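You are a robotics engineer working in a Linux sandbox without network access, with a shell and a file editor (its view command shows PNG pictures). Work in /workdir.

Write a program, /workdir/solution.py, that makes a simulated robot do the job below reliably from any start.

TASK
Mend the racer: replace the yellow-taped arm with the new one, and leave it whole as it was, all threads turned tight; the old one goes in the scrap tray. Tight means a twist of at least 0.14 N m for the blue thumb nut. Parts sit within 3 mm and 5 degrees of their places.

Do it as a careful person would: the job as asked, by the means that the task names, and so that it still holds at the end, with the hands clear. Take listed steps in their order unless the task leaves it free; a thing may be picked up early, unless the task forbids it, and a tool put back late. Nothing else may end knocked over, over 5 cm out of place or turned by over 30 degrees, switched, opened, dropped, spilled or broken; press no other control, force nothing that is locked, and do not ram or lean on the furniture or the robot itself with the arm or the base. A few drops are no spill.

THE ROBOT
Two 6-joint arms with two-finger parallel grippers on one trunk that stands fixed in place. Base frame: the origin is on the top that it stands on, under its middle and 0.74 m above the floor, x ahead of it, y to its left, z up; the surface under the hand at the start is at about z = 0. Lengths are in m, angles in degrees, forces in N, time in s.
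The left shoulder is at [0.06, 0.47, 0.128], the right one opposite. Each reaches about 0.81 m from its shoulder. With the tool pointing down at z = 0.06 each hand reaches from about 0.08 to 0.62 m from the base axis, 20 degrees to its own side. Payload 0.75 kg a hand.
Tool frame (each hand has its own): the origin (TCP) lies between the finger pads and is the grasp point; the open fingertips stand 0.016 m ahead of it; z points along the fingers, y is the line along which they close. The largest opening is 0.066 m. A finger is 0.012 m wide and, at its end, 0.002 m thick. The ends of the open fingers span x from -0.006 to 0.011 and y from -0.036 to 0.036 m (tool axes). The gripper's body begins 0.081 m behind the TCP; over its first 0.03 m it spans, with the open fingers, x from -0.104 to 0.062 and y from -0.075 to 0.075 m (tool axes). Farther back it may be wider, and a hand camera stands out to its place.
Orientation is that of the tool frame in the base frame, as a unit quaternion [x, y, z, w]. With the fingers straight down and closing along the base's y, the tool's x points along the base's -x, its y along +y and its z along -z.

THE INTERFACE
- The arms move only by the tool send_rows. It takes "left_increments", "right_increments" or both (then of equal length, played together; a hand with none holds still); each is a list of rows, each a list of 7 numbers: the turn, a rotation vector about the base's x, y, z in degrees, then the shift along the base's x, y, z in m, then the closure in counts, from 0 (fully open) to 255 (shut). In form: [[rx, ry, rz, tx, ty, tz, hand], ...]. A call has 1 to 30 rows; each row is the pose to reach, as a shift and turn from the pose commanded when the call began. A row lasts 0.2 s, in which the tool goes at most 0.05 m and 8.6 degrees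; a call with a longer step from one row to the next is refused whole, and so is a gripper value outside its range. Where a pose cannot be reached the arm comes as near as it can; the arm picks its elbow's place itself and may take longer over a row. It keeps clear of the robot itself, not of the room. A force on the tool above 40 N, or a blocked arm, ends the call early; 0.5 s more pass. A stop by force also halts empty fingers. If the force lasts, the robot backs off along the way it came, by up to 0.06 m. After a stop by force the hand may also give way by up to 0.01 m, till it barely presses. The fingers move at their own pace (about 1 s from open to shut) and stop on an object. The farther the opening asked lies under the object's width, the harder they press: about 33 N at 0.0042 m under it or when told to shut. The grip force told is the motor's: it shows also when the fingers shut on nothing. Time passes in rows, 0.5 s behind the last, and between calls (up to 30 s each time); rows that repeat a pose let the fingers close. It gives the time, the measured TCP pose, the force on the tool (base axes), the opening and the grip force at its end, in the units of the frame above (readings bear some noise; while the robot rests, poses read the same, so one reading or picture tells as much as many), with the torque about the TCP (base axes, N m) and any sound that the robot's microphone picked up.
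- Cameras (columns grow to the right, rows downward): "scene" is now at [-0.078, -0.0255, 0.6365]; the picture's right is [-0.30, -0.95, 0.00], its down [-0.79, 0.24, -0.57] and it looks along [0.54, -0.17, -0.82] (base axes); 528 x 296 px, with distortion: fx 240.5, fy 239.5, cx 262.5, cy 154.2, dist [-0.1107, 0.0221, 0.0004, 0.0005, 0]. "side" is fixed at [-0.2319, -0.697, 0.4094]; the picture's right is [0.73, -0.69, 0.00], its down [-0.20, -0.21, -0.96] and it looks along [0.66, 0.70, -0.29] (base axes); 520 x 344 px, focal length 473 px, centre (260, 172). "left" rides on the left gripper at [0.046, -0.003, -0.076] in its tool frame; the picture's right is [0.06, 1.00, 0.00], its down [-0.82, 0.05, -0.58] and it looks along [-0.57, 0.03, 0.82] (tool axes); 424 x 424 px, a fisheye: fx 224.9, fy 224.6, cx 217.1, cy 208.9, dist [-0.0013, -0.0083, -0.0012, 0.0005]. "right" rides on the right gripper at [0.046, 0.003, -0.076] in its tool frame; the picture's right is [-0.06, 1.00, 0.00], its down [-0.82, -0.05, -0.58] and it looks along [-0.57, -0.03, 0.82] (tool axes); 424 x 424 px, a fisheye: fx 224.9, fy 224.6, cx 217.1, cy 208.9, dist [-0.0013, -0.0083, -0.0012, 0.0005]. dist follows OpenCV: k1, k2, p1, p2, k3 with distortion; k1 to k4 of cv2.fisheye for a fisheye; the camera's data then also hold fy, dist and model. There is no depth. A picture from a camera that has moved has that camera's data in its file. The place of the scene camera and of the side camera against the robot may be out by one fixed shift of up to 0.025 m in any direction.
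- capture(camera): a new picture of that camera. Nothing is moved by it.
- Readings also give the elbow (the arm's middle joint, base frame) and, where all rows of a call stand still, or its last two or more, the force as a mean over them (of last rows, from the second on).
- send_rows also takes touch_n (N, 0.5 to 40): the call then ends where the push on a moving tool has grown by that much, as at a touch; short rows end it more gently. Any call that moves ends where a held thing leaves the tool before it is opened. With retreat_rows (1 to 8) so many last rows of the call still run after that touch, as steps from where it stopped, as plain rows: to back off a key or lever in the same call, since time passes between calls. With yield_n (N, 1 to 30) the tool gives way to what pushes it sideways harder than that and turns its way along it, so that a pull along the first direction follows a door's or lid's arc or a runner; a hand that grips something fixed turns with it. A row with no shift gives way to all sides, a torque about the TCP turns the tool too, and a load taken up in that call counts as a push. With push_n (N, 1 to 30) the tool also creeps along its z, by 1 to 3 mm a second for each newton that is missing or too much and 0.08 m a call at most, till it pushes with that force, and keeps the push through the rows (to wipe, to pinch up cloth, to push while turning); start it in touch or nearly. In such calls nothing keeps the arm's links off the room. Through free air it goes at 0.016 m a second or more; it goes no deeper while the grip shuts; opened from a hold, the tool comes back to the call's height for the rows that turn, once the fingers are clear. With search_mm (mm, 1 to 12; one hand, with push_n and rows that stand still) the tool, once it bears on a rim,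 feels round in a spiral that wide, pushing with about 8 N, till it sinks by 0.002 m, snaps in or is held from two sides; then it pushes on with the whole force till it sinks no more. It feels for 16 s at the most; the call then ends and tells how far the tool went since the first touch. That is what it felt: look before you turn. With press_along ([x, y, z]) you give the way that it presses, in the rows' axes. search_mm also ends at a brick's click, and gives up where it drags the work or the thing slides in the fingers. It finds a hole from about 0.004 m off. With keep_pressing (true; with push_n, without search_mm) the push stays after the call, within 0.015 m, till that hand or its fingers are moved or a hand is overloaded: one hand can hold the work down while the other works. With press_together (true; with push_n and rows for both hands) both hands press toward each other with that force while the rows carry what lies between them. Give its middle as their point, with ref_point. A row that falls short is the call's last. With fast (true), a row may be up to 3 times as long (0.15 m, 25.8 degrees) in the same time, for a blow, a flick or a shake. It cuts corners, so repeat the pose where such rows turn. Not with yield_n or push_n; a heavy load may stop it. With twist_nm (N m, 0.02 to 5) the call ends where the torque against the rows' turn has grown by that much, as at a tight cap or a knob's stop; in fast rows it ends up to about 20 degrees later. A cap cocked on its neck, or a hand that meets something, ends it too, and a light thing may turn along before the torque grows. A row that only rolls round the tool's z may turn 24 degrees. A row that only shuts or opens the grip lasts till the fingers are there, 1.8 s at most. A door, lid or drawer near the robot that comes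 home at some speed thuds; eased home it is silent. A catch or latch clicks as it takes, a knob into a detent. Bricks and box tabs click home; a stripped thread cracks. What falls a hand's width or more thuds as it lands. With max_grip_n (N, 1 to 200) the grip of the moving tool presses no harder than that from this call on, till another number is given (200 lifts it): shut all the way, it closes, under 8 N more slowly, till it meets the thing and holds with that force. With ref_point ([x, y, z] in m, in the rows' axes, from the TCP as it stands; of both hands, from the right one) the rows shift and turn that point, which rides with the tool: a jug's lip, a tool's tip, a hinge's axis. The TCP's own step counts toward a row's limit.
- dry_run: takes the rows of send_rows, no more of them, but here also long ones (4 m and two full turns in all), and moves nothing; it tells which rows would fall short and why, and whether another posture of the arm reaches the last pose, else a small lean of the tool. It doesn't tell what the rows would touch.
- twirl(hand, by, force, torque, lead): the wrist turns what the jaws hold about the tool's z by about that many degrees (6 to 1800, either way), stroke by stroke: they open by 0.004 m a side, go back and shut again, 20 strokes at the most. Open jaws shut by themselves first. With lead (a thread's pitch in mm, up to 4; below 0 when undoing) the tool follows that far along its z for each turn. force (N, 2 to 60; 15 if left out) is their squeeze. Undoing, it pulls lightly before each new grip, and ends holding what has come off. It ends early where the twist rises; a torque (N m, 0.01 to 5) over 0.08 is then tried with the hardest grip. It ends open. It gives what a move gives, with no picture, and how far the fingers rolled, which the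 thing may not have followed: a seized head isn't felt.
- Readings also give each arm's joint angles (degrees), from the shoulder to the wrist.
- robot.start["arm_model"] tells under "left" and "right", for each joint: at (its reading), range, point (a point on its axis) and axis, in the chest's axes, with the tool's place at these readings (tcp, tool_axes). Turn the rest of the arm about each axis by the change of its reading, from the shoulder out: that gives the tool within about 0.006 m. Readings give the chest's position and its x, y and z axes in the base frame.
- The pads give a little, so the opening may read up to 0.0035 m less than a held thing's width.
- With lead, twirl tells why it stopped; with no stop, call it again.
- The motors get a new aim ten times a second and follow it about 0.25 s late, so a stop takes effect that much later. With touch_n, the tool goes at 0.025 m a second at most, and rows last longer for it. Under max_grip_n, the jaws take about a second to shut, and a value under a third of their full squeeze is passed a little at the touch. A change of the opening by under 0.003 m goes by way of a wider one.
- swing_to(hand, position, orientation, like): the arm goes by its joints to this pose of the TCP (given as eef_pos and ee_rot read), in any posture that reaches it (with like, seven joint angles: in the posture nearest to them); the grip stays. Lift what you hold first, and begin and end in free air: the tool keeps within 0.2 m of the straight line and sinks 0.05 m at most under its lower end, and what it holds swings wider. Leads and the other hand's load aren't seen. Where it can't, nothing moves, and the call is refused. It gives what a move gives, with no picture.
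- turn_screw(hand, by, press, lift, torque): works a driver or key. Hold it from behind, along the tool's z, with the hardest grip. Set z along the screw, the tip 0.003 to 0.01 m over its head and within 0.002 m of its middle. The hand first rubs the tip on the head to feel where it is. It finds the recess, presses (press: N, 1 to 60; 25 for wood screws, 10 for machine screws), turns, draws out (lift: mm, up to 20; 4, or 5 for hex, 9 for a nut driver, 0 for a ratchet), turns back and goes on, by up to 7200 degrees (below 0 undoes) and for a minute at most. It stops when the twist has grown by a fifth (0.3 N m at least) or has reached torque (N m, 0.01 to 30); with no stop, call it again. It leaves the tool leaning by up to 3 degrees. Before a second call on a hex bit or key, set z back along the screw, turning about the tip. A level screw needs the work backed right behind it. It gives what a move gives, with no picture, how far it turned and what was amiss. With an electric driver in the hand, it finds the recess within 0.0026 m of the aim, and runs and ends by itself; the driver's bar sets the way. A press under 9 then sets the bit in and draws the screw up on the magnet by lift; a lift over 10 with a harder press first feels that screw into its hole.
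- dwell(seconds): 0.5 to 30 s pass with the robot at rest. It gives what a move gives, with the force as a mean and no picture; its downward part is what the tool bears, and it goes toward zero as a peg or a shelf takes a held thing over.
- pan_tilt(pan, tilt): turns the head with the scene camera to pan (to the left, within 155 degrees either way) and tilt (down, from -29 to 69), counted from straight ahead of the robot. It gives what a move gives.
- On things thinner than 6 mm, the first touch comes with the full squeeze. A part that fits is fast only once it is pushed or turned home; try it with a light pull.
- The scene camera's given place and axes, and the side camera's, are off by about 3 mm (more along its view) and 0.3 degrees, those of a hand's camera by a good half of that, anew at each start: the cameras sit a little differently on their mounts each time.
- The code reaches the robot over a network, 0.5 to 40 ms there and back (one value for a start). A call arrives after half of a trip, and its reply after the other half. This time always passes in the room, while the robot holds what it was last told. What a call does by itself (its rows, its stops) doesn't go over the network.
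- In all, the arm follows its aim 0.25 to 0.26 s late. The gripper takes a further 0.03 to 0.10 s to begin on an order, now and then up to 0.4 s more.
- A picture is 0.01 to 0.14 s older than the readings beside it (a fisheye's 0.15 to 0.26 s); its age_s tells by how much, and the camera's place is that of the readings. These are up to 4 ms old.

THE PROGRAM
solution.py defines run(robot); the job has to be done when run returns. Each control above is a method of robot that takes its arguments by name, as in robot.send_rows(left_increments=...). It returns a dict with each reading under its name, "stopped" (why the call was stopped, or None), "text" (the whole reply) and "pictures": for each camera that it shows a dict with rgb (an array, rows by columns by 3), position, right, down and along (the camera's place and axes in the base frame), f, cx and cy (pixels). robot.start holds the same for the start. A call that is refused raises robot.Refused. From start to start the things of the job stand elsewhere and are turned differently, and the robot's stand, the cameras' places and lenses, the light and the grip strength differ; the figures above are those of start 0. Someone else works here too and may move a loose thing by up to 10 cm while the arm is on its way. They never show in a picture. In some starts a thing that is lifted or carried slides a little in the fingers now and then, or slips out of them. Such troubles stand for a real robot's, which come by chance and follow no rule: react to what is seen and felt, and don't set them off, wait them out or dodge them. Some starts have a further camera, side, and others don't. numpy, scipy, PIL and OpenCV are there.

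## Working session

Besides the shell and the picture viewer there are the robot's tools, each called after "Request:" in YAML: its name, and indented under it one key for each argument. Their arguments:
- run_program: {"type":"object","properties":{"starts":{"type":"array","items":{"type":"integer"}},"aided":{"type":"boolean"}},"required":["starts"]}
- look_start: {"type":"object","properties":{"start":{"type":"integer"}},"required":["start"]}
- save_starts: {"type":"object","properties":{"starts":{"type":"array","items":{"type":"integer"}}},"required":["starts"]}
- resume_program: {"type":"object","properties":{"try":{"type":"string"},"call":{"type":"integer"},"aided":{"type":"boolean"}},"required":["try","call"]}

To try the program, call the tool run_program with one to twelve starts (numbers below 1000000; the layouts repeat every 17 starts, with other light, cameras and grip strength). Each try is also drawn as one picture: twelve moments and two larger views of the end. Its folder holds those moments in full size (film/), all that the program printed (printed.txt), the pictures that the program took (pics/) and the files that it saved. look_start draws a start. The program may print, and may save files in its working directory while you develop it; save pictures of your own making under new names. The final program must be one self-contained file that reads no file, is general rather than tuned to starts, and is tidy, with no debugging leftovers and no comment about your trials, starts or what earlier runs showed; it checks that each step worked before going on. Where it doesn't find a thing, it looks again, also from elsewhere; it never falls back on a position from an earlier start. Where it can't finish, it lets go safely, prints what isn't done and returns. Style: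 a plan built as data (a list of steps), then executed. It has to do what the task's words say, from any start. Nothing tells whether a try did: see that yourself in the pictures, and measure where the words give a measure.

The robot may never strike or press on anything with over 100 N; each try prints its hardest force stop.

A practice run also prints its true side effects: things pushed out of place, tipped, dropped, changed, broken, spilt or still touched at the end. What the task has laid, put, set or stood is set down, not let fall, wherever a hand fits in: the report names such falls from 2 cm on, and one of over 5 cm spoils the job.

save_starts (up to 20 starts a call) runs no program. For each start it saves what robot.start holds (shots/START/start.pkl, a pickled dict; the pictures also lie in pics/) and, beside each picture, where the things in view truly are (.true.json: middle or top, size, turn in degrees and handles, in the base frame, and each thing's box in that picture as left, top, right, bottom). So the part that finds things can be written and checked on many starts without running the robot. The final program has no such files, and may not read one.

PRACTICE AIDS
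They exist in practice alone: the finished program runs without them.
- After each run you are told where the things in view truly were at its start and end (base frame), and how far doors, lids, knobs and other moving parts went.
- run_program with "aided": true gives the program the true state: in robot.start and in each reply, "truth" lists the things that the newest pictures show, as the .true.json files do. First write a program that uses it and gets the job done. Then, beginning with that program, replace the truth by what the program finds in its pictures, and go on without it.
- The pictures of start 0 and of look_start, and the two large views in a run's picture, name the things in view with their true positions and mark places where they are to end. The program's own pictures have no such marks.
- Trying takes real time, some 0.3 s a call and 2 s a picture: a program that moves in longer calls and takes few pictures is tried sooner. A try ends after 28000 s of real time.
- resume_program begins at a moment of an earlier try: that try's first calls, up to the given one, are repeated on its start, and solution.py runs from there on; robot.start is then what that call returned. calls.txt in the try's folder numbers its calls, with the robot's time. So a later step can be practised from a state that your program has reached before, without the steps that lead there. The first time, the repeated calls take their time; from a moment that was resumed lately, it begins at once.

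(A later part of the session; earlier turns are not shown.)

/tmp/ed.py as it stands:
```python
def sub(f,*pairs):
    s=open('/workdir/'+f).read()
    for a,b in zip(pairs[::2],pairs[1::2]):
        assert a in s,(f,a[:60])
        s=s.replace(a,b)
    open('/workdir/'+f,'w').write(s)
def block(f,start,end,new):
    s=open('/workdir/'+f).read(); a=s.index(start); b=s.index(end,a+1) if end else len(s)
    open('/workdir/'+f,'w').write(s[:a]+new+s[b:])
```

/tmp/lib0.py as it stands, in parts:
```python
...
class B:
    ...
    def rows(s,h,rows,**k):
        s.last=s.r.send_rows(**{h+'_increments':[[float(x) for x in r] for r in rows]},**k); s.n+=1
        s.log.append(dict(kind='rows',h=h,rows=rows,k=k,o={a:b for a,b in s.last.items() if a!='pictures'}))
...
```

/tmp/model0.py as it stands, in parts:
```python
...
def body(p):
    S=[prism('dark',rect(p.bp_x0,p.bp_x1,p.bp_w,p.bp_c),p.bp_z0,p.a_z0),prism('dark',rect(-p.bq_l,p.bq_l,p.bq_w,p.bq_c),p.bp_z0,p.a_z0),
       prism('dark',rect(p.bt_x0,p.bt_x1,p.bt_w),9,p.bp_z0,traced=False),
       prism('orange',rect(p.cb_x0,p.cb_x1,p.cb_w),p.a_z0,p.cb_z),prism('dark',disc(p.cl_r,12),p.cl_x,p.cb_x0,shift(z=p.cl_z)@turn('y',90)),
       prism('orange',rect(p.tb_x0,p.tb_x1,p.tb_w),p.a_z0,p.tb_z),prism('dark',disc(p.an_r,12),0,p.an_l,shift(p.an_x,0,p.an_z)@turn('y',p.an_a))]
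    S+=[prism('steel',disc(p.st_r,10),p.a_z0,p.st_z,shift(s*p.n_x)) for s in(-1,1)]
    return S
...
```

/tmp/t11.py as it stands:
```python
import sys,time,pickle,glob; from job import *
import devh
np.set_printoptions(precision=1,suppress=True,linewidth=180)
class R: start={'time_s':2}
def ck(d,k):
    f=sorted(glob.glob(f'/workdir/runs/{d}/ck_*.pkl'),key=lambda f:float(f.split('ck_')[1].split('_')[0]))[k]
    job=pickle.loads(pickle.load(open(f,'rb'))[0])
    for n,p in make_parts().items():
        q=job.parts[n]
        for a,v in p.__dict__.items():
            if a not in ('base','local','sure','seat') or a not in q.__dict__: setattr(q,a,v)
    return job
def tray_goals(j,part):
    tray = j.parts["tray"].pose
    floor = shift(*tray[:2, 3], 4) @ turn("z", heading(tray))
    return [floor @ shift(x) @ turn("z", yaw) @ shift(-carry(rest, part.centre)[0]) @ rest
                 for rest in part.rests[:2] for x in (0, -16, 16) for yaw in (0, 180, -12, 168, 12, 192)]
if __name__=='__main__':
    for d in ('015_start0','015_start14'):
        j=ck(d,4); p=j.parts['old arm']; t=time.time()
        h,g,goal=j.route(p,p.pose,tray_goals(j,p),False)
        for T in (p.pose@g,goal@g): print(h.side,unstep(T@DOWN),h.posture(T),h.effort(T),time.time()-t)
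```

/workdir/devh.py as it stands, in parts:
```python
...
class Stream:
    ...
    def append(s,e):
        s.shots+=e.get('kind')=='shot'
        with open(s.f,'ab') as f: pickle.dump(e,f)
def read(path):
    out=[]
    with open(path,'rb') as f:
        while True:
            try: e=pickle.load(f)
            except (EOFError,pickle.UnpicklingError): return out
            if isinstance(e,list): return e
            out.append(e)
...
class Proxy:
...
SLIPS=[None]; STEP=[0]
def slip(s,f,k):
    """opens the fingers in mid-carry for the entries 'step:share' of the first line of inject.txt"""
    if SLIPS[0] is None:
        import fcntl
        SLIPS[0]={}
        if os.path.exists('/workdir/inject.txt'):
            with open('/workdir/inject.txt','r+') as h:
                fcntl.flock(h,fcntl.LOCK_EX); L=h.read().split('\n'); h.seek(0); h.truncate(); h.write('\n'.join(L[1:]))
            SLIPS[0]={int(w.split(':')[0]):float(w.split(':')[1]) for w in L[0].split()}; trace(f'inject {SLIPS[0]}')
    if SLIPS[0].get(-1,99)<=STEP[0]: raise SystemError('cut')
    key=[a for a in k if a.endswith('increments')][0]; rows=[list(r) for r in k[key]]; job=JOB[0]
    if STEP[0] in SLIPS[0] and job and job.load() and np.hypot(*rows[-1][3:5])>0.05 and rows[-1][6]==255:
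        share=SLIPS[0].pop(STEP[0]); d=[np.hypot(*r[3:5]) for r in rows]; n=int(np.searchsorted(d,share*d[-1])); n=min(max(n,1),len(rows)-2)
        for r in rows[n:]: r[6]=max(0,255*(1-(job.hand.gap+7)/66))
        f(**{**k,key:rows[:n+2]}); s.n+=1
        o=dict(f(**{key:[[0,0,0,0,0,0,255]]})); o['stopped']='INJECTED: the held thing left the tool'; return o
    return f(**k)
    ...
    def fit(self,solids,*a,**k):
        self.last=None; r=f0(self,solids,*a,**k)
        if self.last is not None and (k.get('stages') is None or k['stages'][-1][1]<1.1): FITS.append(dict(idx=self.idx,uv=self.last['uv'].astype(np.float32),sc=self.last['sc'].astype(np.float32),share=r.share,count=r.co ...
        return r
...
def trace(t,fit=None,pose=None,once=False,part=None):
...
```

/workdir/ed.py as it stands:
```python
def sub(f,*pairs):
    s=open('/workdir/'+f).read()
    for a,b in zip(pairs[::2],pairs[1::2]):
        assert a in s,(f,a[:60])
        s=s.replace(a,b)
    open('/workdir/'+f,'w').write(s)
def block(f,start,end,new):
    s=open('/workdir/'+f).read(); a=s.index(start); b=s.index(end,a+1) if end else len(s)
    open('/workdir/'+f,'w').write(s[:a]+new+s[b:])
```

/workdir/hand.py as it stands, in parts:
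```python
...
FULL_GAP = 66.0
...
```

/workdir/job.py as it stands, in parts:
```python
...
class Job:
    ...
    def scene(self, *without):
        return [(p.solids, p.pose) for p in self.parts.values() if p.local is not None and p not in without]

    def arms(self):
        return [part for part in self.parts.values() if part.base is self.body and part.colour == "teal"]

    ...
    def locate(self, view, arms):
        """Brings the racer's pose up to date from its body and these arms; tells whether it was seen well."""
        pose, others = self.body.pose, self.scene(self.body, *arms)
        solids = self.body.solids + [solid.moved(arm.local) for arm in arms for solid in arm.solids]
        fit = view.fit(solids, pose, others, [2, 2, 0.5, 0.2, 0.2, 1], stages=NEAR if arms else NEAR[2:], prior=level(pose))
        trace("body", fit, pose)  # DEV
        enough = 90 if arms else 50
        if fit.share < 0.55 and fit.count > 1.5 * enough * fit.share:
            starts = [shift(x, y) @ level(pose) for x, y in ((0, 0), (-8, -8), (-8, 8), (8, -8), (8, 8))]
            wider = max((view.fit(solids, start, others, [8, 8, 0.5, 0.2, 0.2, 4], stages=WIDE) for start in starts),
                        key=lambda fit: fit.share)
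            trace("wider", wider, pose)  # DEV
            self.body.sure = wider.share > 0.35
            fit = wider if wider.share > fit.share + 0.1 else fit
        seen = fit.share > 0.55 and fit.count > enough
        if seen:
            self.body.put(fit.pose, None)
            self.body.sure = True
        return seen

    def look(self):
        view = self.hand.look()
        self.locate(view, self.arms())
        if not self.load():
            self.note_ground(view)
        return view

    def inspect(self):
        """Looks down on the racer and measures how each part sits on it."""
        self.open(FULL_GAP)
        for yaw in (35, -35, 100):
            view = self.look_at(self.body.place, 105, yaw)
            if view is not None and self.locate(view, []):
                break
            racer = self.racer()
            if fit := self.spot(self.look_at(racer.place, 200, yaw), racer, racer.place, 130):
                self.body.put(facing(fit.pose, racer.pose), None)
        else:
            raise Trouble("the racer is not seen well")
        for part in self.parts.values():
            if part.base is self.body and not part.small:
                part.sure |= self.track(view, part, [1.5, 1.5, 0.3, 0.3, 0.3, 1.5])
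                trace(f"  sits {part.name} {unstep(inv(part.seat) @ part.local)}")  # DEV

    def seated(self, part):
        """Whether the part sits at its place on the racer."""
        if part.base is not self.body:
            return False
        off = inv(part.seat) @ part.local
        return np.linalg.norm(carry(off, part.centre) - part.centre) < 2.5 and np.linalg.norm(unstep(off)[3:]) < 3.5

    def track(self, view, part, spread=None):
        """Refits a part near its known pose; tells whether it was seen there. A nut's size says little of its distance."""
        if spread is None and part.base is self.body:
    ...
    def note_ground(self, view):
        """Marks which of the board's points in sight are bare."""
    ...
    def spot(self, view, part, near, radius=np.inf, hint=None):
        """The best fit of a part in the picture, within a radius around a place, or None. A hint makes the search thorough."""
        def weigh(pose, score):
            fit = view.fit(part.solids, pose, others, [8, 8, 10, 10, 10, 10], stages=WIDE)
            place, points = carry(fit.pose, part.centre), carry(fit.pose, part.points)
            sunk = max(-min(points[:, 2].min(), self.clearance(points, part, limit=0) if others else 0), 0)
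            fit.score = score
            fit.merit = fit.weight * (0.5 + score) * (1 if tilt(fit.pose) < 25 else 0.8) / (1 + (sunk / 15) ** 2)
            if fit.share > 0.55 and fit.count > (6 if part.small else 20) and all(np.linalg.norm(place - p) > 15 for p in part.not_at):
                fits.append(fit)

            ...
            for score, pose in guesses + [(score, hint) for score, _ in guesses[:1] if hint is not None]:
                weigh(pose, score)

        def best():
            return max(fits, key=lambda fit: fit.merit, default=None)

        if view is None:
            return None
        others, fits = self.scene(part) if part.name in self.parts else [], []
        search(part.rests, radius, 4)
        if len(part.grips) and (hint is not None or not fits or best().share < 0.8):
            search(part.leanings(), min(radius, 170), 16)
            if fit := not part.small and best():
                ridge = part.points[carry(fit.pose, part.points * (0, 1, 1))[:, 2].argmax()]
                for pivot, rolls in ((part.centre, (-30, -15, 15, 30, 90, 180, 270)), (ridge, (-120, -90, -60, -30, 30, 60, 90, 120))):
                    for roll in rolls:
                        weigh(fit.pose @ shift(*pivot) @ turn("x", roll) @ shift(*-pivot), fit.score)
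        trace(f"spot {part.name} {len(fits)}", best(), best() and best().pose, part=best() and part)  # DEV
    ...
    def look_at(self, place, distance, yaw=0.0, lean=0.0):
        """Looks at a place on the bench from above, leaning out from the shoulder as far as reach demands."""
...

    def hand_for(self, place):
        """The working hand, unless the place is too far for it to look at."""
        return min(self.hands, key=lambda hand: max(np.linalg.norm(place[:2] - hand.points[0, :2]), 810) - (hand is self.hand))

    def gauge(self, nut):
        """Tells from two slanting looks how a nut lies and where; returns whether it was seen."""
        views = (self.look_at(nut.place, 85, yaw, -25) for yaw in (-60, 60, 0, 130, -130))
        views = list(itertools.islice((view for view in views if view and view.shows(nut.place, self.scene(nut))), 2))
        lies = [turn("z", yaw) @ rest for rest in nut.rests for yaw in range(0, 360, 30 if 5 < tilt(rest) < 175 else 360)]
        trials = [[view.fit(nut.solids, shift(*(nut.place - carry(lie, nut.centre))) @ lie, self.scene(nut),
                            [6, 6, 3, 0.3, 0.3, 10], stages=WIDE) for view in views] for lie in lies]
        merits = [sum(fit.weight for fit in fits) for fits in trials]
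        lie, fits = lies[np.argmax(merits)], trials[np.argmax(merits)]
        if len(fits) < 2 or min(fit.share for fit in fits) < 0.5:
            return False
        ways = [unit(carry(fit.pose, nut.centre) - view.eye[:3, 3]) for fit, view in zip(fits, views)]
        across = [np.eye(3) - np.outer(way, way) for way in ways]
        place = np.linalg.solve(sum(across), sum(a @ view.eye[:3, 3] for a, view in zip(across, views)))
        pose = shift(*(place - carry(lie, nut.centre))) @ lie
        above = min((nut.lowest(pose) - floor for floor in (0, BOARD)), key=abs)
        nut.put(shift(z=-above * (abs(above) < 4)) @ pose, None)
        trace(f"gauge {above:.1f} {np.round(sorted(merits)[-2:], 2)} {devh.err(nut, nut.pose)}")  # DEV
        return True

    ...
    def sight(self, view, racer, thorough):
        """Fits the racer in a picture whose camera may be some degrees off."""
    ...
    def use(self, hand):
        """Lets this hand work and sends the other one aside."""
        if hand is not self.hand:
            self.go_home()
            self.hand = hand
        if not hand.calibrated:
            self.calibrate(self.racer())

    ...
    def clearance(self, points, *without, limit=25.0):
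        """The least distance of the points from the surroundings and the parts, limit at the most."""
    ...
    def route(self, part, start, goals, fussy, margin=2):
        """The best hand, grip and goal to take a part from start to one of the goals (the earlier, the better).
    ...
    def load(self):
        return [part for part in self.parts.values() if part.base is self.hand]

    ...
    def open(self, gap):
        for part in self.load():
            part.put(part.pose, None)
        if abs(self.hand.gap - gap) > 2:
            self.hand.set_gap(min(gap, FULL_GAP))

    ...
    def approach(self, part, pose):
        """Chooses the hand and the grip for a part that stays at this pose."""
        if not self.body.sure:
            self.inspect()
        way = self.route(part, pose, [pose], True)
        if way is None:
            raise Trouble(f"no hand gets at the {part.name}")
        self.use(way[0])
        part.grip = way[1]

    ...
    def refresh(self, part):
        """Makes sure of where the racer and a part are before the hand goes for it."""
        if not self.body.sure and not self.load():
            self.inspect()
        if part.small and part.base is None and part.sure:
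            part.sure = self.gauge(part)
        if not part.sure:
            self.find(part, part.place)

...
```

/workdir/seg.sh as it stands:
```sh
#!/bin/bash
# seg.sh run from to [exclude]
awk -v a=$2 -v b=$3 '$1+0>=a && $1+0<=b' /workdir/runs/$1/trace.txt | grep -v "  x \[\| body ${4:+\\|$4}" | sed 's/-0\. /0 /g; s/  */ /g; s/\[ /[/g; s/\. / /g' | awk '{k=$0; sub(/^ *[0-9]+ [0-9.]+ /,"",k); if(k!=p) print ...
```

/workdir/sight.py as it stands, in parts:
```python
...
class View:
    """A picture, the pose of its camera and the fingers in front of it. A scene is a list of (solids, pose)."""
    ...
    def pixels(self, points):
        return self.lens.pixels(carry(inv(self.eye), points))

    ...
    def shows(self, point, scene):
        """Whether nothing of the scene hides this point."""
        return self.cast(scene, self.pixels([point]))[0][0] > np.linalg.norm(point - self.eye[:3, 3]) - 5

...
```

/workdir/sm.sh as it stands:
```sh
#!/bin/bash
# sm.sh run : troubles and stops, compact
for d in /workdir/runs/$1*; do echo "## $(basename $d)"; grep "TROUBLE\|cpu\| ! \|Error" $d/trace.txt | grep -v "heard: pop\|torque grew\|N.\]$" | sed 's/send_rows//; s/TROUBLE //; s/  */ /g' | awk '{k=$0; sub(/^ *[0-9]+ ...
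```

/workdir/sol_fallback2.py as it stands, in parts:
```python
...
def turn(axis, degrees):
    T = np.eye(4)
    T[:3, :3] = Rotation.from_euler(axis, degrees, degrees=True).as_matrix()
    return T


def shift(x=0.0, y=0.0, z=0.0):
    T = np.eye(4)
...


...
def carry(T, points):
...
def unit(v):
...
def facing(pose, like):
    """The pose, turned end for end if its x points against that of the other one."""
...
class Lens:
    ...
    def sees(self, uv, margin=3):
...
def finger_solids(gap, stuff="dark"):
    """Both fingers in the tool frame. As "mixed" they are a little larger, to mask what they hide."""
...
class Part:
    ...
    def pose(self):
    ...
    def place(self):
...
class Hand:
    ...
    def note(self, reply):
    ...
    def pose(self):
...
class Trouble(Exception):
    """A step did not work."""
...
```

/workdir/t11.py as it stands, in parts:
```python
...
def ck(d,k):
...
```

View /workdir/v/a.png

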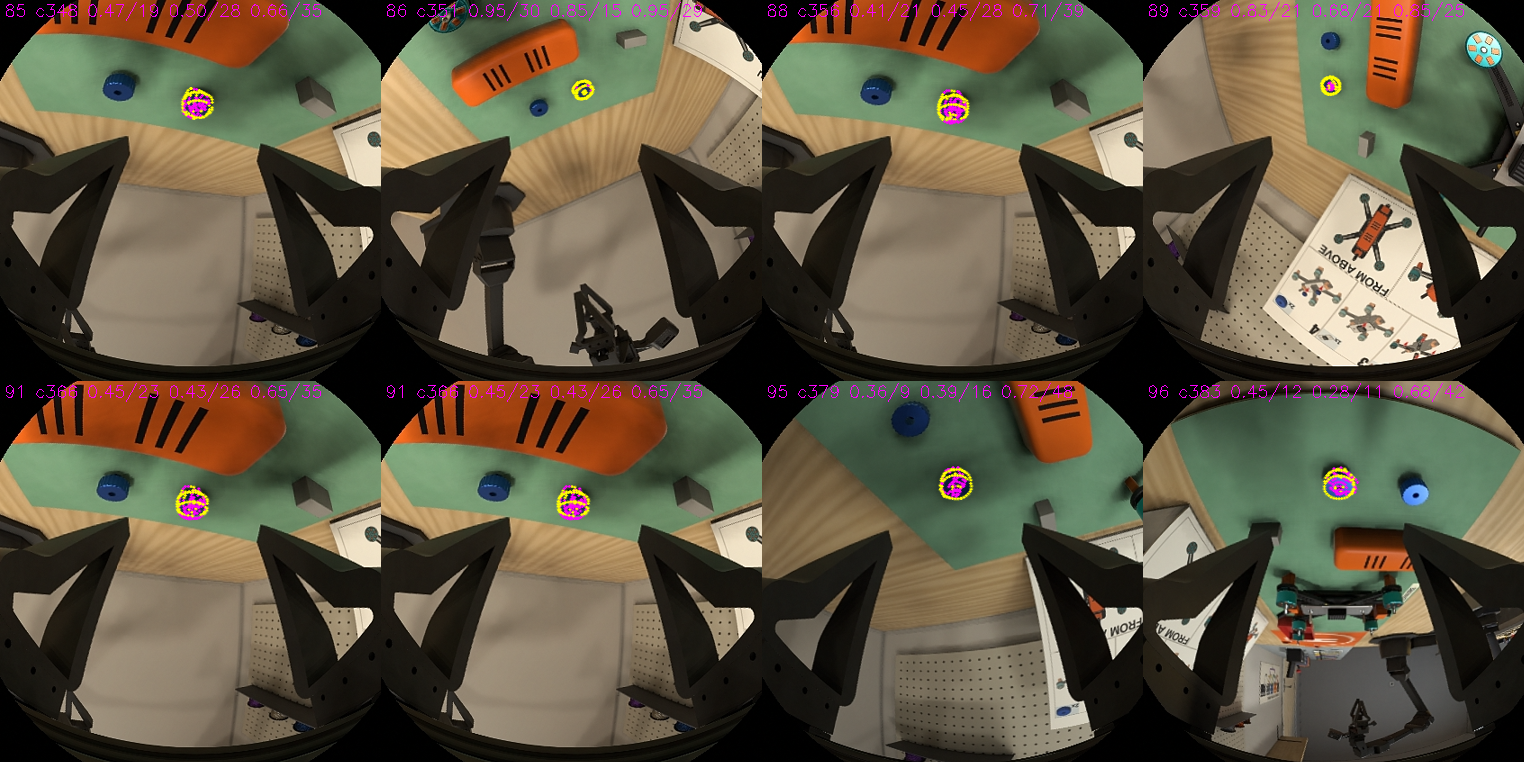

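```bash
cd /workdir && python3 - <<'EOF'
from ed import *
sub('job.py','''    def hand_for(self, place):
        """The working hand, unless the place is too far for it to look at."""
        return min(self.hands, key=lambda hand: max(np.linalg.norm(place[:2] - hand.points[0, :2]), 810) - (hand is self.hand))
''','''    def hand_for(self, place, reach=810):
        """The working hand, unless the place is beyond this reach and nearer to the other one."""
        return min(self.hands, key=lambda hand: max(np.linalg.norm(place[:2] - hand.points[0, :2]), reach) - (hand is self.hand))
''','''        views = (self.look_at(nut.place, 85, yaw, -25) for yaw in (-60, 60, 0, 130, -130))
''','''        self.use(self.hand_for(nut.place, 720))
        views = (self.look_at(nut.place, 85, yaw, -25) for yaw in (-60, 60, 0, 130, -130))
''')
EOF
cat > t42.py <<'EOF'
# A/B of the anchor: spot every loose part in random pictures, against the truth
from t11 import *
from devh import read
import glob,re,job as J,sight,importlib.util,sys
J.trace=lambda *a,**k:None
sp=importlib.util.spec_from_file_location('old','/workdir/bak040/sight.py'); old=importlib.util.module_from_spec(sp); sp.loader.exec_module(old)
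new_g=View.guesses; old_g=old.View.guesses
rng=np.random.default_rng(int(sys.argv[1])); res={}; t0=time.time()
for d in sorted(glob.glob('runs/041_*')+glob.glob('runs/039_*'))[int(sys.argv[1])::2]:
    T=open(d+'/trace.txt').read().split('\n'); S=[e for e in read(d+'/log.pkl') if e['kind']=='shot']
    cks=[int(l.split()[0]) for l in T if '===' in l]
    j=ck(d[5:],7); C=[e for e in S if cks[6]<e['n']<cks[8]]
    for name in ('front nut','plate','canopy','tray'):
        p=j.parts[name]; true=p.place; done=0
        for i in rng.permutation(len(C)):
            e=C[i]; h=[h for h in j.hands if h.side==e['cam']][0]
            if not h.calibrated: continue
            h.note(e['o']); v=View(e['pic'],h.pose@h.mount,[(finger_solids(h.gap,'mixed'),h.pose)])
            if not (v.lens.sees(v.pixels(true),30) and v.shows(true,j.scene(p)) and unit(true-v.eye[:3,3])[2]<-0.5): continue
            r=[]
            for g in (old_g,new_g):
                View.guesses=g; f=j.spot(v,p,true,150); r.append(bool(f and np.linalg.norm(carry(f.pose,p.centre)-true)<15))
            res.setdefault(name,[]).append(r); done+=1
            if done==2: break
    if time.time()-t0>400: break
for k,v in res.items(): print(k,len(v),np.sum(v,0))
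EOF
(timeout 550 python3 t42.py 0 & timeout 550 python3 t42.py 1; wait)
```

```text
front nut 14 [12 13]
canopy 10 [9 8]
plate 9 [9 9]
front nut 14 [10 13]
plate 7 [7 7]
canopy 13 [12 12]
tray 2 [0 0]
```

```bash
cd /workdir && grep -h " wider " runs/03[4-9]_*/trace.txt runs/041_*/trace.txt | awk '{print $4}' | sort | tr '\n' ' ' | cut -c1-1500; echo; grep -c " body " runs/041_start3017/trace.txt; grep -h "is not where it was\|nowhere" runs/03[0-9]_*/trace.txt runs/041_*/trace.txt | sed 's/.*TROUBLE//' | sort | uniq -c
```

```text
0.33/166 0.34/121 0.40/86 0.41/88 0.41/89 0.41/90 0.41/93 0.42/114 0.42/136 0.42/64 0.42/86 0.42/89 0.42/95 0.43/92 0.44/170 0.44/84 0.44/90 0.45/178 0.46/183 0.46/220 0.46/93 0.47/102 0.47/186 0.47/218 0.47/97 0.48/138 0.48/210 0.48/98 0.49/103 0.49/108 0.49/142 0.49/197 0.49/200 0.49/54 0.50/170 0.50/99 0.51/142 0.51/189 0.51/202 0.51/218 0.52/182 0.52/211 0.52/60 0.52/99 0.53/127 0.53/202 0.53/255 0.54/152 0.54/155 0.54/157 0.54/166 0.54/202 0.54/243 0.54/255 0.54/279 0.55/198 0.55/229 0.55/261 0.55/291 0.56/128 0.56/134 0.57/101 0.57/149 0.58/278 0.59/148 0.61/306 0.63/131 0.63/228 0.65/146 0.65/162 0.66/158 0.66/217 0.68/220 0.69/266 0.69/331 0.71/224 0.72/390 0.74/149 0.74/174 0.74/187 0.76/155 0.76/282 0.81/197 0.82/369 0.83/302 

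194
      2  put on the canopy: the canopy is not where it was
      2  put on the clamp plate: the plate is not where it was
      2  regain plate: the plate is not where it was
      2  set the front nut on its stud: the front nut is not where it was
      3  set the rear nut on its stud: the rear nut is not where it was
      2  take off the canopy: the canopy is nowhere to be seen
      1  toss: the front nut is not where it was
```

```bash
cd /workdir && cat > t43.py <<'EOF'
# how locate reacts when the racer is believed to stand elsewhere
from t11 import *
from devh import read
import glob,re,job as J,sys
W=[]
def tr(t,fit=None,*a,**k):
    if fit is not None: W.append((t,fit.share,fit.count))
J.trace=tr
rng=np.random.default_rng(1); rows=[]
for d in sorted(glob.glob('runs/041_*'))[:4]:
    T=open(d+'/trace.txt').read().split('\n'); S=[e for e in read(d+'/log.pkl') if e['kind']=='shot']
    cks=[int(l.split()[0]) for l in T if '===' in l]
    for k,name in ((2,'canopy'),(3,'front nut'),(5,'plate'),(6,'old arm')):
        C=[e for e in S if cks[k]<e['n']<cks[k+1]]
        for e in C:
            j=ck(d[5:],k); h=[h for h in j.hands if h.side==e['cam']][0]; j.hand=h
            if not h.calibrated: continue
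            h.note(e['o']); v=View(e['pic'],h.pose@h.mount,[(finger_solids(h.gap,'mixed'),h.pose)])
            p=j.parts[name]
            if np.linalg.norm(h.pose[:3,3]-p.place)>100: continue
            out=[]; true=j.body.local; pl=p.local
            for dist in (0,10,20,35,60,100):
                a=rng.uniform(0,6.28); j.body.local=shift(dist*np.cos(a),dist*np.sin(a))@true; p.local=pl; j.body.sure=True; W.clear()
                s=j.locate(v,j.arms()); sh=max(w[1] for w in W) if W else 0; t=j.track(v,p)
                out.append(f"{dist}:{'S' if s else '-'}{sh:.2f}{'T' if t else '-'}{W[-1][1]:.2f} e{np.linalg.norm((j.body.local-true)[:3,3]):.0f}")
            print(d[-4:],name[:5],' | '.join(out),flush=True); break
EOF
timeout 550 python3 t43.py
```

```text
3006 canop 0:S0.86T0.98 e1 | 10:S0.81T0.98 e1 | 20:S0.72T0.98 e1 | 35:-0.17-0.13 e35 | 60:-0.13-0.09 e60 | 100:-0.08-0.04 e100
3006 plate 0:S0.64T0.95 e0 | 10:S0.63T0.95 e0 | 20:S0.61T0.95 e0 | 35:-0.24-0.33 e35 | 60:-0.17-0.05 e60 | 100:-0.15-0.21 e100
3006 old a 0:S0.77T0.84 e1 | 10:S0.77T0.83 e1 | 20:S0.77T0.83 e1 | 35:-0.22-0.03 e35 | 60:-0.14-0.11 e60 | 100:-0.18-0.02 e100
3008 canop 0:S0.84T0.98 e2 | 10:S0.74T0.98 e2 | 20:S0.70T0.98 e2 | 35:-0.10-0.03 e35 | 60:-0.08-0.24 e60 | 100:-0.09-0.05 e100
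3008 plate 0:S0.74T0.97 e1 | 10:S0.70T0.97 e1 | 20:S0.70T0.97 e1 | 35:-0.14-0.09 e35 | 60:-0.20-0.09 e60 | 100:-0.11-0.09 e100
3008 old a 0:S0.79T0.78 e1 | 10:S0.73T0.81 e2 | 20:S0.79T0.78 e1 | 35:-0.20-0.02 e35 | 60:-0.15-0.19 e60 | 100:-0.20-0.04 e100
3010 canop 0:S0.86T0.98 e1 | 10:S0.83T0.98 e1 | 20:-0.20-0.41 e20 | 35:-0.23-0.15 e35 | 60:-0.10-0.02 e60 | 100:-0.11-0.04 e100
3010 front 0:S0.91T0.98 e1 | 10:S0.85T0.98 e1 | 20:S0.88T0.98 e1 | 35:-0.18-0.21 e35 | 60:-0.12-0.13 e60 | 100:-0.24-0.02 e100
3010 plate 0:S0.90T1.00 e1 | 10:S0.86T1.00 e1 | 20:S0.86T1.00 e1 | 35:-0.11-0.10 e35 | 60:-0.13-0.13 e60 | 100:-0.13-0.03 e100
3010 old a 0:S0.83T0.80 e0 | 10:S0.83T0.79 e0 | 20:S0.83T0.79 e0 | 35:-0.14-0.02 e35 | 60:-0.12-0.04 e60 | 100:-0.10-0.06 e100
3011 canop 0:S0.85T0.99 e3 | 10:S0.82T0.99 e3 | 20:S0.75T0.99 e3 | 35:-0.15-0.04 e35 | 60:-0.19-0.03 e60 | 100:-0.11-0.00 e100
3011 front 0:S0.92T0.93 e1 | 10:S0.89T0.92 e1 | 20:-0.25-0.09 e20 | 35:-0.18-0.10 e35 | 60:-0.17-0.00 e60 | 100:-0.13-0.06 e100
3011 plate 0:S0.90T1.00 e2 | 10:S0.84T1.00 e2 | 20:S0.84T1.00 e2 | 35:-0.15-0.23 e35 | 60:-0.21-0.06 e60 | 100:-0.17-0.17 e100
3011 old a 0:S0.85T0.95 e2 | 10:S0.85T0.95 e2 | 20:S0.84T0.95 e2 | 35:-0.18-0.10 e35 | 60:-0.14-0.02 e60 | 100:-0.15-0.14 e100
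```

```bash
cd /workdir && python3 - <<'EOF'
from ed import *
sub('job.py','self.body.sure = wider.share > 0.35','self.body.sure = wider.share > 0.3')
block('job.py','    def look(self):','        for part in self.parts.values():\n            if part.base is self.body and not part.small:','''    def look(self):
        view, was_sure = self.hand.look(), self.body.sure
        self.locate(view, self.arms())
        if was_sure and not self.body.sure:
            raise Trouble("the racer is not where it was")
        if self.body.sure and not self.load():
            self.note_ground(view)
        return view

    def relocate(self):
        """Looks for the racer from high up, unless its place is sure."""
        for yaw in (35, -35, 100):
            view = None if self.body.sure else self.look_at(self.body.place, 200, yaw)
            if self.body.sure:
                return
            racer = self.racer()
            if fit := self.spot(view, racer, racer.place, 130):
                self.body.local, self.body.sure = facing(fit.pose, racer.pose), True
                return
        raise Trouble("the racer is nowhere to be seen")

    def inspect(self):
        """Looks down on the racer and measures how each part sits on it."""
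        self.open(FULL_GAP)
        for yaw in (35, -35, 100):
            self.relocate()
            view = self.look_at(self.body.place, 105, yaw)
            self.body.sure = view is not None and self.locate(view, [])
            if self.body.sure:
                break
        else:
            raise Trouble("the racer is not seen well")
''')
sub('job.py','''        if not self.body.sure:
            self.inspect()
        way = self.route''','''        self.relocate()
        way = self.route''','''        if not self.body.sure and not self.load():
            self.inspect()
''','''        self.relocate()
''','''self.clearance(points, part, limit=0) if others else 0), 0)''','''self.clearance(points, part, limit=0) if single else 0), 0)''',
'''        others, fits = self.scene(part) if part.name in self.parts else [], []
''','''        single, fits = part.name in self.parts, []
        others = self.scene(part) if single else [(held.solids, held.pose) for held in self.load()]
''')
s=open('devh.py').read()
s=s.replace("""    if STEP[0] in SLIPS[0] and job""","""    if job and np.hypot(*rows[-1][3:5])>0.03 and (100+STEP[0] in SLIPS[0] or 200+STEP[0] in SLIPS[0] and job.load()):
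        from geo import shift,turn
        a=np.radians(SLIPS[0].pop(100+STEP[0],None) or SLIPS[0].pop(200+STEP[0])); job.body.local=shift(70*np.cos(a),70*np.sin(a))@job.body.local@turn('z',12); trace('! FAKE racer shift')
    if STEP[0] in SLIPS[0] and job""")
open('devh.py','w').write(s)
EOF
grep -n "def approach" -A9 job.py; grep -n "self.approach" job.py
```

```text
481:    def approach(self, part, pose):
482-        """Chooses the hand and the grip for a part that stays at this pose."""
483-        self.relocate()
484-        way = self.route(part, pose, [pose], True)
485-        if way is None:
486-            raise Trouble(f"no hand gets at the {part.name}")
487-        self.use(way[0])
488-        part.grip = way[1]
489-
490-    def reach_for(self, part, seat=None):
767:            self.approach(arm, self.body.pose @ arm.seat)
798:        self.approach(nut, nut.pose)
```

```bash
cd /workdir && python3 - <<'EOF'
from ed import *
sub('job.py','''    def approach(self, part, pose):
        """Chooses the hand and the grip for a part that stays at this pose."""
        self.relocate()
        way = self.route(part, pose, [pose], True)
''','''    def approach(self, part, seat):
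        """Chooses the hand and the grip for a part that stays at this seat on the racer."""
        self.relocate()
        way = self.route(part, self.body.pose @ seat, [self.body.pose @ seat], True)
''','self.approach(arm, self.body.pose @ arm.seat)','self.approach(arm, arm.seat)','self.approach(nut, nut.pose)','self.approach(nut, nut.local)')
EOF
printf '103:40 105:200 208:100 212:300 213:170 116:250 227:20\n104:130 106:10 107:280 208:220 215:60 124:320 127:90\n\n\n' > inject.txt; python3 -c "import main"
```

```text
(no output)
```

Request:
run_program:
  starts: [3005,3007,3034,3016]
  aided: true

```text
start 3005: the program ran to its end; ended at 1244 s after 729 calls; force stops 0; side effects: none; picture: runs/042_start3005/film.png
truly, at the start (base frame, m): arm middle [0.377, -0.172, 0.038], turned -45.0 degrees; arm middle [0.377, -0.078, 0.038], turned 45.0 degrees; arm middle [0.283, -0.078, 0.038], turned 135.0 degrees; arm middle [0.287, -0.34, 0.03], turned 146.0 degrees; silver clamp plate middle [0.33, -0.125, 0.041], turned -90.0 degrees; orange canopy middle [0.33, -0.125, 0.051], turned -90.0 degrees; yellow-taped arm middle [0.283, -0.172, 0.038], turned -135.0 degrees; scrap top [0.42, 0.08, 0.013], turned -90.0 degrees; racer body middle [0.334, -0.125, 0.034], turned -90.0 degrees; scrap tray middle [0.42, 0.08, 0.023], turned -90.0 degrees; green repair board middle [0.33, -0.125, 0.014], turned -90.0 degrees; racer leaflet middle [0.595, -0.06, 0.133], turned -87.0 degrees; blue wire reel middle [0.699, -0.485, 0.377], turned 90.0 degrees; landing pad middle [0.366, 0.37, 0.001], its own corners [[0.209, 0.537, 0.001], [0.205, 0.21, 0.001], [0.535, 0.212, 0.001], [0.425, 0.393, 0.001]], 88% lying open
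truly, at the end (base frame, m): arm middle [0.377, -0.172, 0.038], turned -44.0 degrees; arm middle [0.377, -0.078, 0.038], turned 46.0 degrees; arm middle [0.283, -0.077, 0.038], turned 135.0 degrees; arm middle [0.282, -0.172, 0.038], turned -135.0 degrees; silver clamp plate middle [0.33, -0.125, 0.041], turned -91.0 degrees; orange canopy middle [0.33, -0.125, 0.051], turned -90.0 degrees; yellow-taped arm middle [0.419, 0.067, 0.034], turned -99.0 degrees; scrap top [0.42, 0.08, 0.013], turned -90.0 degrees; landing pad middle [0.366, 0.37, 0.001], its own corners [[0.209, 0.537, 0.001], [0.205, 0.21, 0.001], [0.535, 0.212, 0.001], [0.425, 0.393, 0.001]], 88% lying open; racer body middle [0.334, -0.125, 0.034], turned -91.0 degrees; green repair board middle [0.33, -0.125, 0.014], turned -90.0 degrees; scrap tray middle [0.42, 0.08, 0.023], turned -90.0 degrees
The racer is mended.

start 3007: the program ran to its end; ended at 1502 s after 804 calls; force stops 0; side effects: none; picture: runs/042_start3007/film.png
truly, at the start (base frame, m): arm middle [0.377, -0.172, 0.038], turned -45.0 degrees; arm middle [0.377, -0.078, 0.038], turned 45.0 degrees; arm middle [0.283, -0.078, 0.038], turned 135.0 degrees; arm middle [0.249, -0.338, 0.03], turned -22.0 degrees; silver clamp plate middle [0.33, -0.125, 0.041], turned -90.0 degrees; orange canopy middle [0.33, -0.125, 0.051], turned -90.0 degrees; yellow-taped arm middle [0.283, -0.172, 0.038], turned -135.0 degrees; scrap top [0.42, 0.08, 0.013], turned -90.0 degrees; racer body middle [0.334, -0.125, 0.034], turned -90.0 degrees; scrap tray middle [0.42, 0.08, 0.023], turned -90.0 degrees; green repair board middle [0.33, -0.125, 0.014], turned -90.0 degrees; racer leaflet middle [0.596, -0.164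, 0.133], turned -91.0 degrees; landing pad middle [0.366, 0.37, 0.001], its own corners [[0.209, 0.537, 0.001], [0.205, 0.21, 0.001], [0.535, 0.212, 0.001], [0.425, 0.393, 0.001]], 88% lying open
truly, at the end (base frame, m): arm middle [0.377, -0.172, 0.038], turned -43.0 degrees; arm middle [0.376, -0.077, 0.038], turned 46.0 degrees; arm middle [0.283, -0.077, 0.038], turned 133.0 degrees; arm middle [0.281, -0.171, 0.038], turned -137.0 degrees; silver clamp plate middle [0.329, -0.125, 0.041], turned -91.0 degrees; orange canopy middle [0.329, -0.125, 0.051], turned -91.0 degrees; yellow-taped arm middle [0.42, 0.065, 0.034], turned -90.0 degrees; scrap top [0.42, 0.08, 0.013], turned -90.0 degrees; landing pad middle [0.366, 0.37, 0.001], its own corners [[0.209, 0.537, 0.001], [0.205, 0.21, 0.001], [0.535, 0.212, 0.001], [0.425, 0.393, 0.001]], 88% lying open; racer body middle [0.333, -0.125, 0.034], turned -91.0 degrees; green repair board middle [0.33, -0.125, 0.014], turned -90.0 degrees; scrap tray middle [0.42, 0.08, 0.023], turned -90.0 degrees
The racer is mended.

start 3034: the program ran to its end; ended at 1692 s after 855 calls; force stops 0; side effects: none; picture: runs/042_start3034/film.png
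truly, at the start (base frame, m): arm middle [0.377, -0.222, 0.038], turned -45.0 degrees; arm middle [0.377, -0.127, 0.038], turned 45.0 degrees; arm middle [0.283, -0.128, 0.038], turned 135.0 degrees; arm middle [0.467, -0.494, 0.016], turned -122.0 degrees; silver clamp plate middle [0.33, -0.175, 0.041], turned -90.0 degrees; orange canopy middle [0.33, -0.175, 0.051], turned -90.0 degrees; yellow-taped arm middle [0.283, -0.222, 0.038], turned -135.0 degrees; scrap top [0.42, 0.03, 0.013], turned -90.0 degrees; racer body middle [0.334, -0.175, 0.034], turned -90.0 degrees; brown wire reel middle [0.699, 0.385, 0.377], turned 90.0 degrees; landing pad middle [0.366, 0.32, 0.001], its own corners [[0.208, 0.487, 0.001], [0.205, 0.16, 0.001], [0.535, 0.162, 0.001], [0.425, 0.343, 0.001]], 88% lying open; green repair board middle [0.33, -0.175, 0.014], turned -90.0 degrees; orange wire reel middle [0.699, 0.305, 0.377], turned 90.0 degrees; racer leaflet middle [0.588, -0.165, 0.133], turned -89.0 degrees; grey wire reel middle [0.699, 0.215, 0.377], turned 90.0 degrees; blue wire reel middle [0.699, -0.535, 0.377], turned 90.0 degrees
truly, at the end (base frame, m): arm middle [0.377, -0.222, 0.038], turned -45.0 degrees; arm middle [0.377, -0.127, 0.038], turned 46.0 degrees; arm middle [0.283, -0.127, 0.038], turned 135.0 degrees; arm middle [0.282, -0.222, 0.038], turned -135.0 degrees; silver clamp plate middle [0.329, -0.174, 0.041], turned -91.0 degrees; blue thumb nut middle [0.286, -0.174, 0.043], turned -150.0 degrees; blue thumb nut middle [0.374, -0.175, 0.043], turned -124.0 degrees; orange canopy middle [0.33, -0.175, 0.051], turned -91.0 degrees; yellow-taped arm middle [0.42, 0.034, 0.034], turned -99.0 degrees; scrap top [0.42, 0.03, 0.013], turned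 -90.0 degrees; landing pad middle [0.366, 0.32, 0.001], its own corners [[0.208, 0.487, 0.001], [0.205, 0.16, 0.001], [0.535, 0.162, 0.001], [0.425, 0.343, 0.001]], 88% lying open; brown wire reel middle [0.699, 0.385, 0.377], turned 90.0 degrees; racer body middle [0.334, -0.175, 0.034], turned -91.0 degrees; orange wire reel middle [0.699, 0.305, 0.377], turned 90.0 degrees; green repair board middle [0.33, -0.175, 0.014], turned -90.0 degrees; grey wire reel middle [0.699, 0.215, 0.377], turned 90.0 degrees
The racer is mended.

start 3016: the program ran to its end; ended at 1335 s after 766 calls; force stops 0; side effects: none; picture: runs/042_start3016/film.png
truly, at the start (base frame, m): arm middle [0.377, -0.072, 0.038], turned -45.0 degrees; arm middle [0.377, 0.022, 0.038], turned 45.0 degrees; arm middle [0.283, 0.022, 0.038], turned 135.0 degrees; arm middle [0.235, -0.264, 0.03], turned 61.0 degrees; silver clamp plate middle [0.33, -0.025, 0.041], turned -90.0 degrees; orange canopy middle [0.33, -0.025, 0.051], turned -90.0 degrees; yellow-taped arm middle [0.283, -0.072, 0.038], turned -135.0 degrees; scrap top [0.42, 0.18, 0.013], turned -90.0 degrees; racer body middle [0.334, -0.025, 0.034], turned -90.0 degrees; green repair board middle [0.33, -0.025, 0.014], turned -90.0 degrees; scrap tray middle [0.42, 0.18, 0.023], turned -90.0 degrees; racer leaflet middle [0.605, 0.029, 0.133], turned -88.0 degrees
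truly, at the end (base frame, m): arm middle [0.376, -0.073, 0.038], turned -46.0 degrees; arm middle [0.378, 0.022, 0.038], turned 44.0 degrees; arm middle [0.283, 0.023, 0.038], turned 133.0 degrees; arm middle [0.281, -0.072, 0.038], turned -137.0 degrees; silver clamp plate middle [0.329, -0.025, 0.041], turned -91.0 degrees; blue thumb nut middle [0.285, -0.025, 0.043], turned 108.0 degrees; blue thumb nut middle [0.373, -0.026, 0.043], turned -178.0 degrees; orange canopy middle [0.329, -0.025, 0.051], turned -90.0 degrees; yellow-taped arm middle [0.421, 0.18, 0.034], turned -102.0 degrees; scrap top [0.42, 0.18, 0.013], turned -90.0 degrees; landing pad middle [0.366, 0.47, 0.001], its own corners [[0.209, 0.637, 0.001], [0.205, 0.31, 0.001], [0.535, 0.312, 0.001], [0.425, 0.493, 0.001]], 88% lying open; scrap tray middle [0.42, 0.18, 0.023], turned -90.0 degrees
The racer is mended.
```

```bash
cd /workdir && ./sm.sh 042 && python3 tn.py 042; cat inject.txt
```

```text
## 042_start3005
717 ! ['heard: snap']
729 cpu 82
## 042_start3007
37 ! FAKE racer shift
40 take off the canopy: the racer is not where it was
134 ! FAKE racer shift
139 take off the rear nut: the racer is not where it was
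245 ! ['stopped in row 13 (right hand): the held thing left the tool; the commanded pose is now the measured one']
245 lay the taped arm in the scrap tray: a move was stopped: stopped in row 13 (right hand): the held thing left t
286 ! FAKE racer shift
291 put in the new arm: the racer is not where it was
300 put in the new arm: the new arm has slid in the fingers
341 ! FAKE racer shift
344 put on the clamp plate: the racer is not where it was
347 ! ['stopped in row 4 (right hand): the held thing left the tool; the commanded pose is now the measured one']
347 put on the clamp plate: a move was stopped: stopped in row 4 (right hand): the held thing left the tool; the c
432 ! FAKE racer shift
445 set the front nut on its stud: the racer is not where it was
773 ! FAKE racer shift
776 put on the canopy: the racer is not where it was
792 ! ['heard: snap']
804 cpu 167
## 042_start3016
753 ! ['heard: snap']
766 cpu 88
## 042_start3034
63 ! FAKE racer shift
68 take off the front nut: the racer is not where it was
210 ! FAKE racer shift
213 take off the clamp plate: the racer is not where it was
236 ! FAKE racer shift
238 lay the taped arm in the scrap tray: the racer is not where it was
276 ! FAKE racer shift
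309 put in the new arm: the new arm is not where it was
339 ! ["left hand out of reach, approached as far as the arm can: row 3 (row 3: the arm would meet the robot's bod
339 put in the new arm: the arm fell short
370 ! ['stopped in row 6 (left hand): the held thing left the tool; the commanded pose is now the measured one']
373 put in the new arm: the new arm has slipped out of the fingers
412 put in the new arm: the new arm is not where it was
416 put in the new arm: the racer is not where it was
610 ! FAKE racer shift
613 set the rear nut on its stud: the racer is not where it was
815 ! FAKE racer shift
829 put on the canopy: the racer is not where it was
844 ! ['heard: snap']
855 cpu 226
042_start3005 front [1915, 2150, 2268] rear [1924, 2250, 2266]
042_start3007 front [1913, 2123, 2252] rear [1923, 2270, 2281]
042_start3016 front [1912, 2095, 2256] rear [1916, 2269, 2283]
042_start3034 front [1916, 2130, 2249] rear [1913, 2270, 2278]
```

```bash
cd /workdir && W=190 ./seg.sh 042_start3034 270 425 'beside\|miss\|hold' | head -70
```

```text
 275 544.6 new arm 0.95/82 by [0.1 -1.1 0.1] [0 0.2 -0.4] err [-0.2 1.5 3.3] y-2 t95/95
 276 547.8 ! FAKE racer shift
 279 556.5 new arm 1.00/85 by [0.3 -0.1 2.3] [-0.1 1.4 0.1] err [2 0.2 1.3] y-1 t94/94
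 284 564.6 new arm 0.71/97 by [-1.6 -1.6 -0.9] [4.1 1.1 2.4] err [0 0.5 0.8] y1 t89/93
 284 564.6 take new arm left True 27.4 [296 37 33 -45 -29 -77.] [291 6 53 53 -10 -152.] t13
 290 590.7 spot racer 1 0.91/356 at [332.1 -187.5 7.2 -1.3 -2.7 2.4] by [0 0 0.] [0 0 0.]
 290 590.7 cal 0.91/356 at [332.1 -187.5 7.2 -1.3 -2.7 2.4] by [57 31.5 8.2] [-0.9 -2.9 -9.9]
 294 602.5 cal 0.87/437 at [319.4 -182.2 -3.1 0.4 0.2 3.1] by [1.5 -3.7 -3 ] [0.4 0.2 0.1]
 298 610.5 cal 0.87/546 at [310.5 -183.1 0.1 -0.2 0.3 -0.2] by [-0.6 0.4 0.1] [-0.2 0.3 -0.2]
 302 621.5 cal 0.90/506 at [311.8 -184.7 0.6 -0.2 0.1 0 ] by [0.4 -0.7 0.6] [-0.2 0.1 0.1]
 305 629.8 cal 0.89/459 at [311.4 -185.2 -0.8 -0.7 -0.2 -0.3] by [0 -0.5 -0.3] [-0.7 -0.2 0.1]
 309 639.2 new arm 0.09/16 by [4.9 -6.3 5.4] [-1.1 0.8 3.6] err [2.3 -1.6 4.5] y4 t90/93
 309 639.2 TROUBLE put in the new arm: the new arm is not where it was
 314 649.1 spot new arm 0
 317 667.3 spot new arm 1 0.91/47 by [0 0 0.] [0 0 0.] err [-92.3 -62.9 -0.9] y12 t90/93
 319 672.5 spot new arm 14 0.98/116 by [0 0 0.] [0 0 0.] err [-91.2 -63.4 -0.7] y12 t97/93
 319 672.5 take new arm left True 27.4 [200 -21 29 -34 -37 -71.] [130 -137 51 74 3 -159.] t0
 324 706.5 new arm 0.91/163 by [0.6 -3.1 -3.3] [3.7 -2.3 -0.1] err [-90.5 -66.7 1.5] y12 t93/93
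 327 711.0 new arm 0.92/199 by [0 0.1 -0.5] [0.1 0.1 0 ] err [-90.5 -66.6 1 ] y12 t93/93
 332 719.1 new arm 0.96/169 by [0.7 -0.3 0.2] [-0.4 -0.1 0.3] err [-91.5 -65.9 1.3] y12 t94/93
 337 732.1 new arm 0.91/176 by [0.5 0.3 0 ] [0.3 -1 0.4] err [-81.3 -70.6 -0.7] y12 t1/1
 339 735.6 ! send_rows ["left hand out of reach, approached as far as the arm can: row 3 (row 3: the arm would meet the robot's body; short by 0.007 m and 0.0 degrees)"]
 339 735.6 TROUBLE put in the new arm: the arm fell short
 341 738.9 regained [0 -0.89 -0.54 -0.27 0.01 -0.01]
 345 749.2 new arm 0.93/182 by [0 0 0.3] [-0.1 0.5 -0.1] err [-97.7 -64 -0.2] y12 t50/50
 350 757.2 new arm 0.12/25 by [11.8 4.6 -2.2] [-0.5 -2.2 -5.9] err [-108.9 -62.1 11.3] y3 t47/93
 355 765.3 spot new arm 1 0.82/67 by [0 0 0.] [0 0 0.] err [-99.1 -60.6 -2.1] y12 t96/93
 357 771.0 spot new arm 16 0.95/116 by [0 0 0.] [0 0 0.] err [-98.2 -61 0.2] y12 t92/93
 357 771.0 take new arm left True 27.4 [184 -53 33 -4 4 -177.] [216 7 34 -3 -2 -90.] t93
 362 807.3 new arm 0.90/120 by [0.1 0.3 -3.3] [-2.2 0.6 -0.3] err [-98.3 -60.8 -1.1] y12 t93/93
 364 810.0 new arm 0.84/136 by [0 0 0.6] [0.3 -0.3 -0.1] err [-98.4 -60.9 -0.6] y12 t93/93
 368 816.4 new arm 0.72/89 by [0 -1.6 0.2] [-0.1 0 0.5] err [-98.1 -60.5 -0.3] y12 t93/93
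 370 823.8 ! send_rows ['stopped in row 6 (left hand): the held thing left the tool; the commanded pose is now the measured one']
 373 828.6 TROUBLE put in the new arm: the new arm has slipped out of the fingers
 376 832.9 regained [-0.03 -0.87 -0.61 0.04 0.26 -0.04]
 379 837.3 spot new arm 1 0.92/77 by [0 0 0.] [0 0 0.] err [-99.9 -64.6 -3 ] y12 t99/93
 381 842.7 spot new arm 19 0.93/122 by [0 0 0.] [0 0 0.] err [-98.2 -64.6 1.5] y12 t92/93
 381 842.7 take new arm left True 27.4 [188 -43 31 -52 -31 -149.] [166 12 51 -45 35 97.] t0
 386 874.0 new arm 0.89/139 by [0.7 1 -6.7] [-5.4 -1.3 -0.4] err [-97.8 -64 0.5] y12 t93/93
 388 876.3 new arm 0.90/146 by [0.9 0.6 0.1] [-0.2 0.2 -0.6] err [-97.4 -64 0.6] y11 t93/93
 396 890.1 new arm 0.92/134 by [-1.3 -1.3 -0.1] [0 0.1 0.6] err [-98.2 -65.2 0.1] y11 t93/93
 401 907.6 new arm 0.90/130 by [-0.2 -0.5 -1 ] [-0.4 0.2 0 ] err [-104.4 -58.4 -0.3] y12 t0/1
 406 915.9 new arm 0.94/132 by [5.2 2.2 0.7] [-0.9 0 -0.2] err [-103.9 -58 0.2] y11 t13/13
 406 915.9 take new arm right False 27.4 [176 8 58 15 13 164.] [218 -312 58 0 0 -168.] t0
 412 934.7 new arm 0.03/7 by [0.2 -4.8 1.1] [-0.7 -0.1 -2.3] err [-104.9 -60.2 1.5] y9 t14/13
 412 934.7 TROUBLE put in the new arm: the new arm is not where it was
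 416 945.1 wider 0.20/29 at [293.9 -228.8 0.1 0 0 13.4] by [17.2 -4.1 -1.1] [0.2 -0.1 1.1]
 416 945.1 TROUBLE put in the new arm: the racer is not where it was
 419 952.4 wider 0.11/37 at [263.9 -213.5 -0.1 0 0 4.6] by [-12.8 11.3 -1.2] [0.1 -0.1 -7.8]
 419 952.4 spot racer 2 0.80/235 at [327.5 -171.4 -1.1 -0.7 -0.2 0.3] by [0 0 0.] [0 0 0.]
 422 961.0 spot new arm 2 0.94/67 by [0 0 0.] [0 0 0.] err [-0.3 -1.4 -2.5] y-0 t13/13
 424 966.2 spot new arm 7 0.85/137 by [0 0 0.] [0 0 0.] err [0.7 -1.1 -1.9] y-0 t13/13
 424 966.2 take new arm right False 27.4 [272 68 54 21 11 -146.] [253 -252 54 31 18 -116.] t0
```

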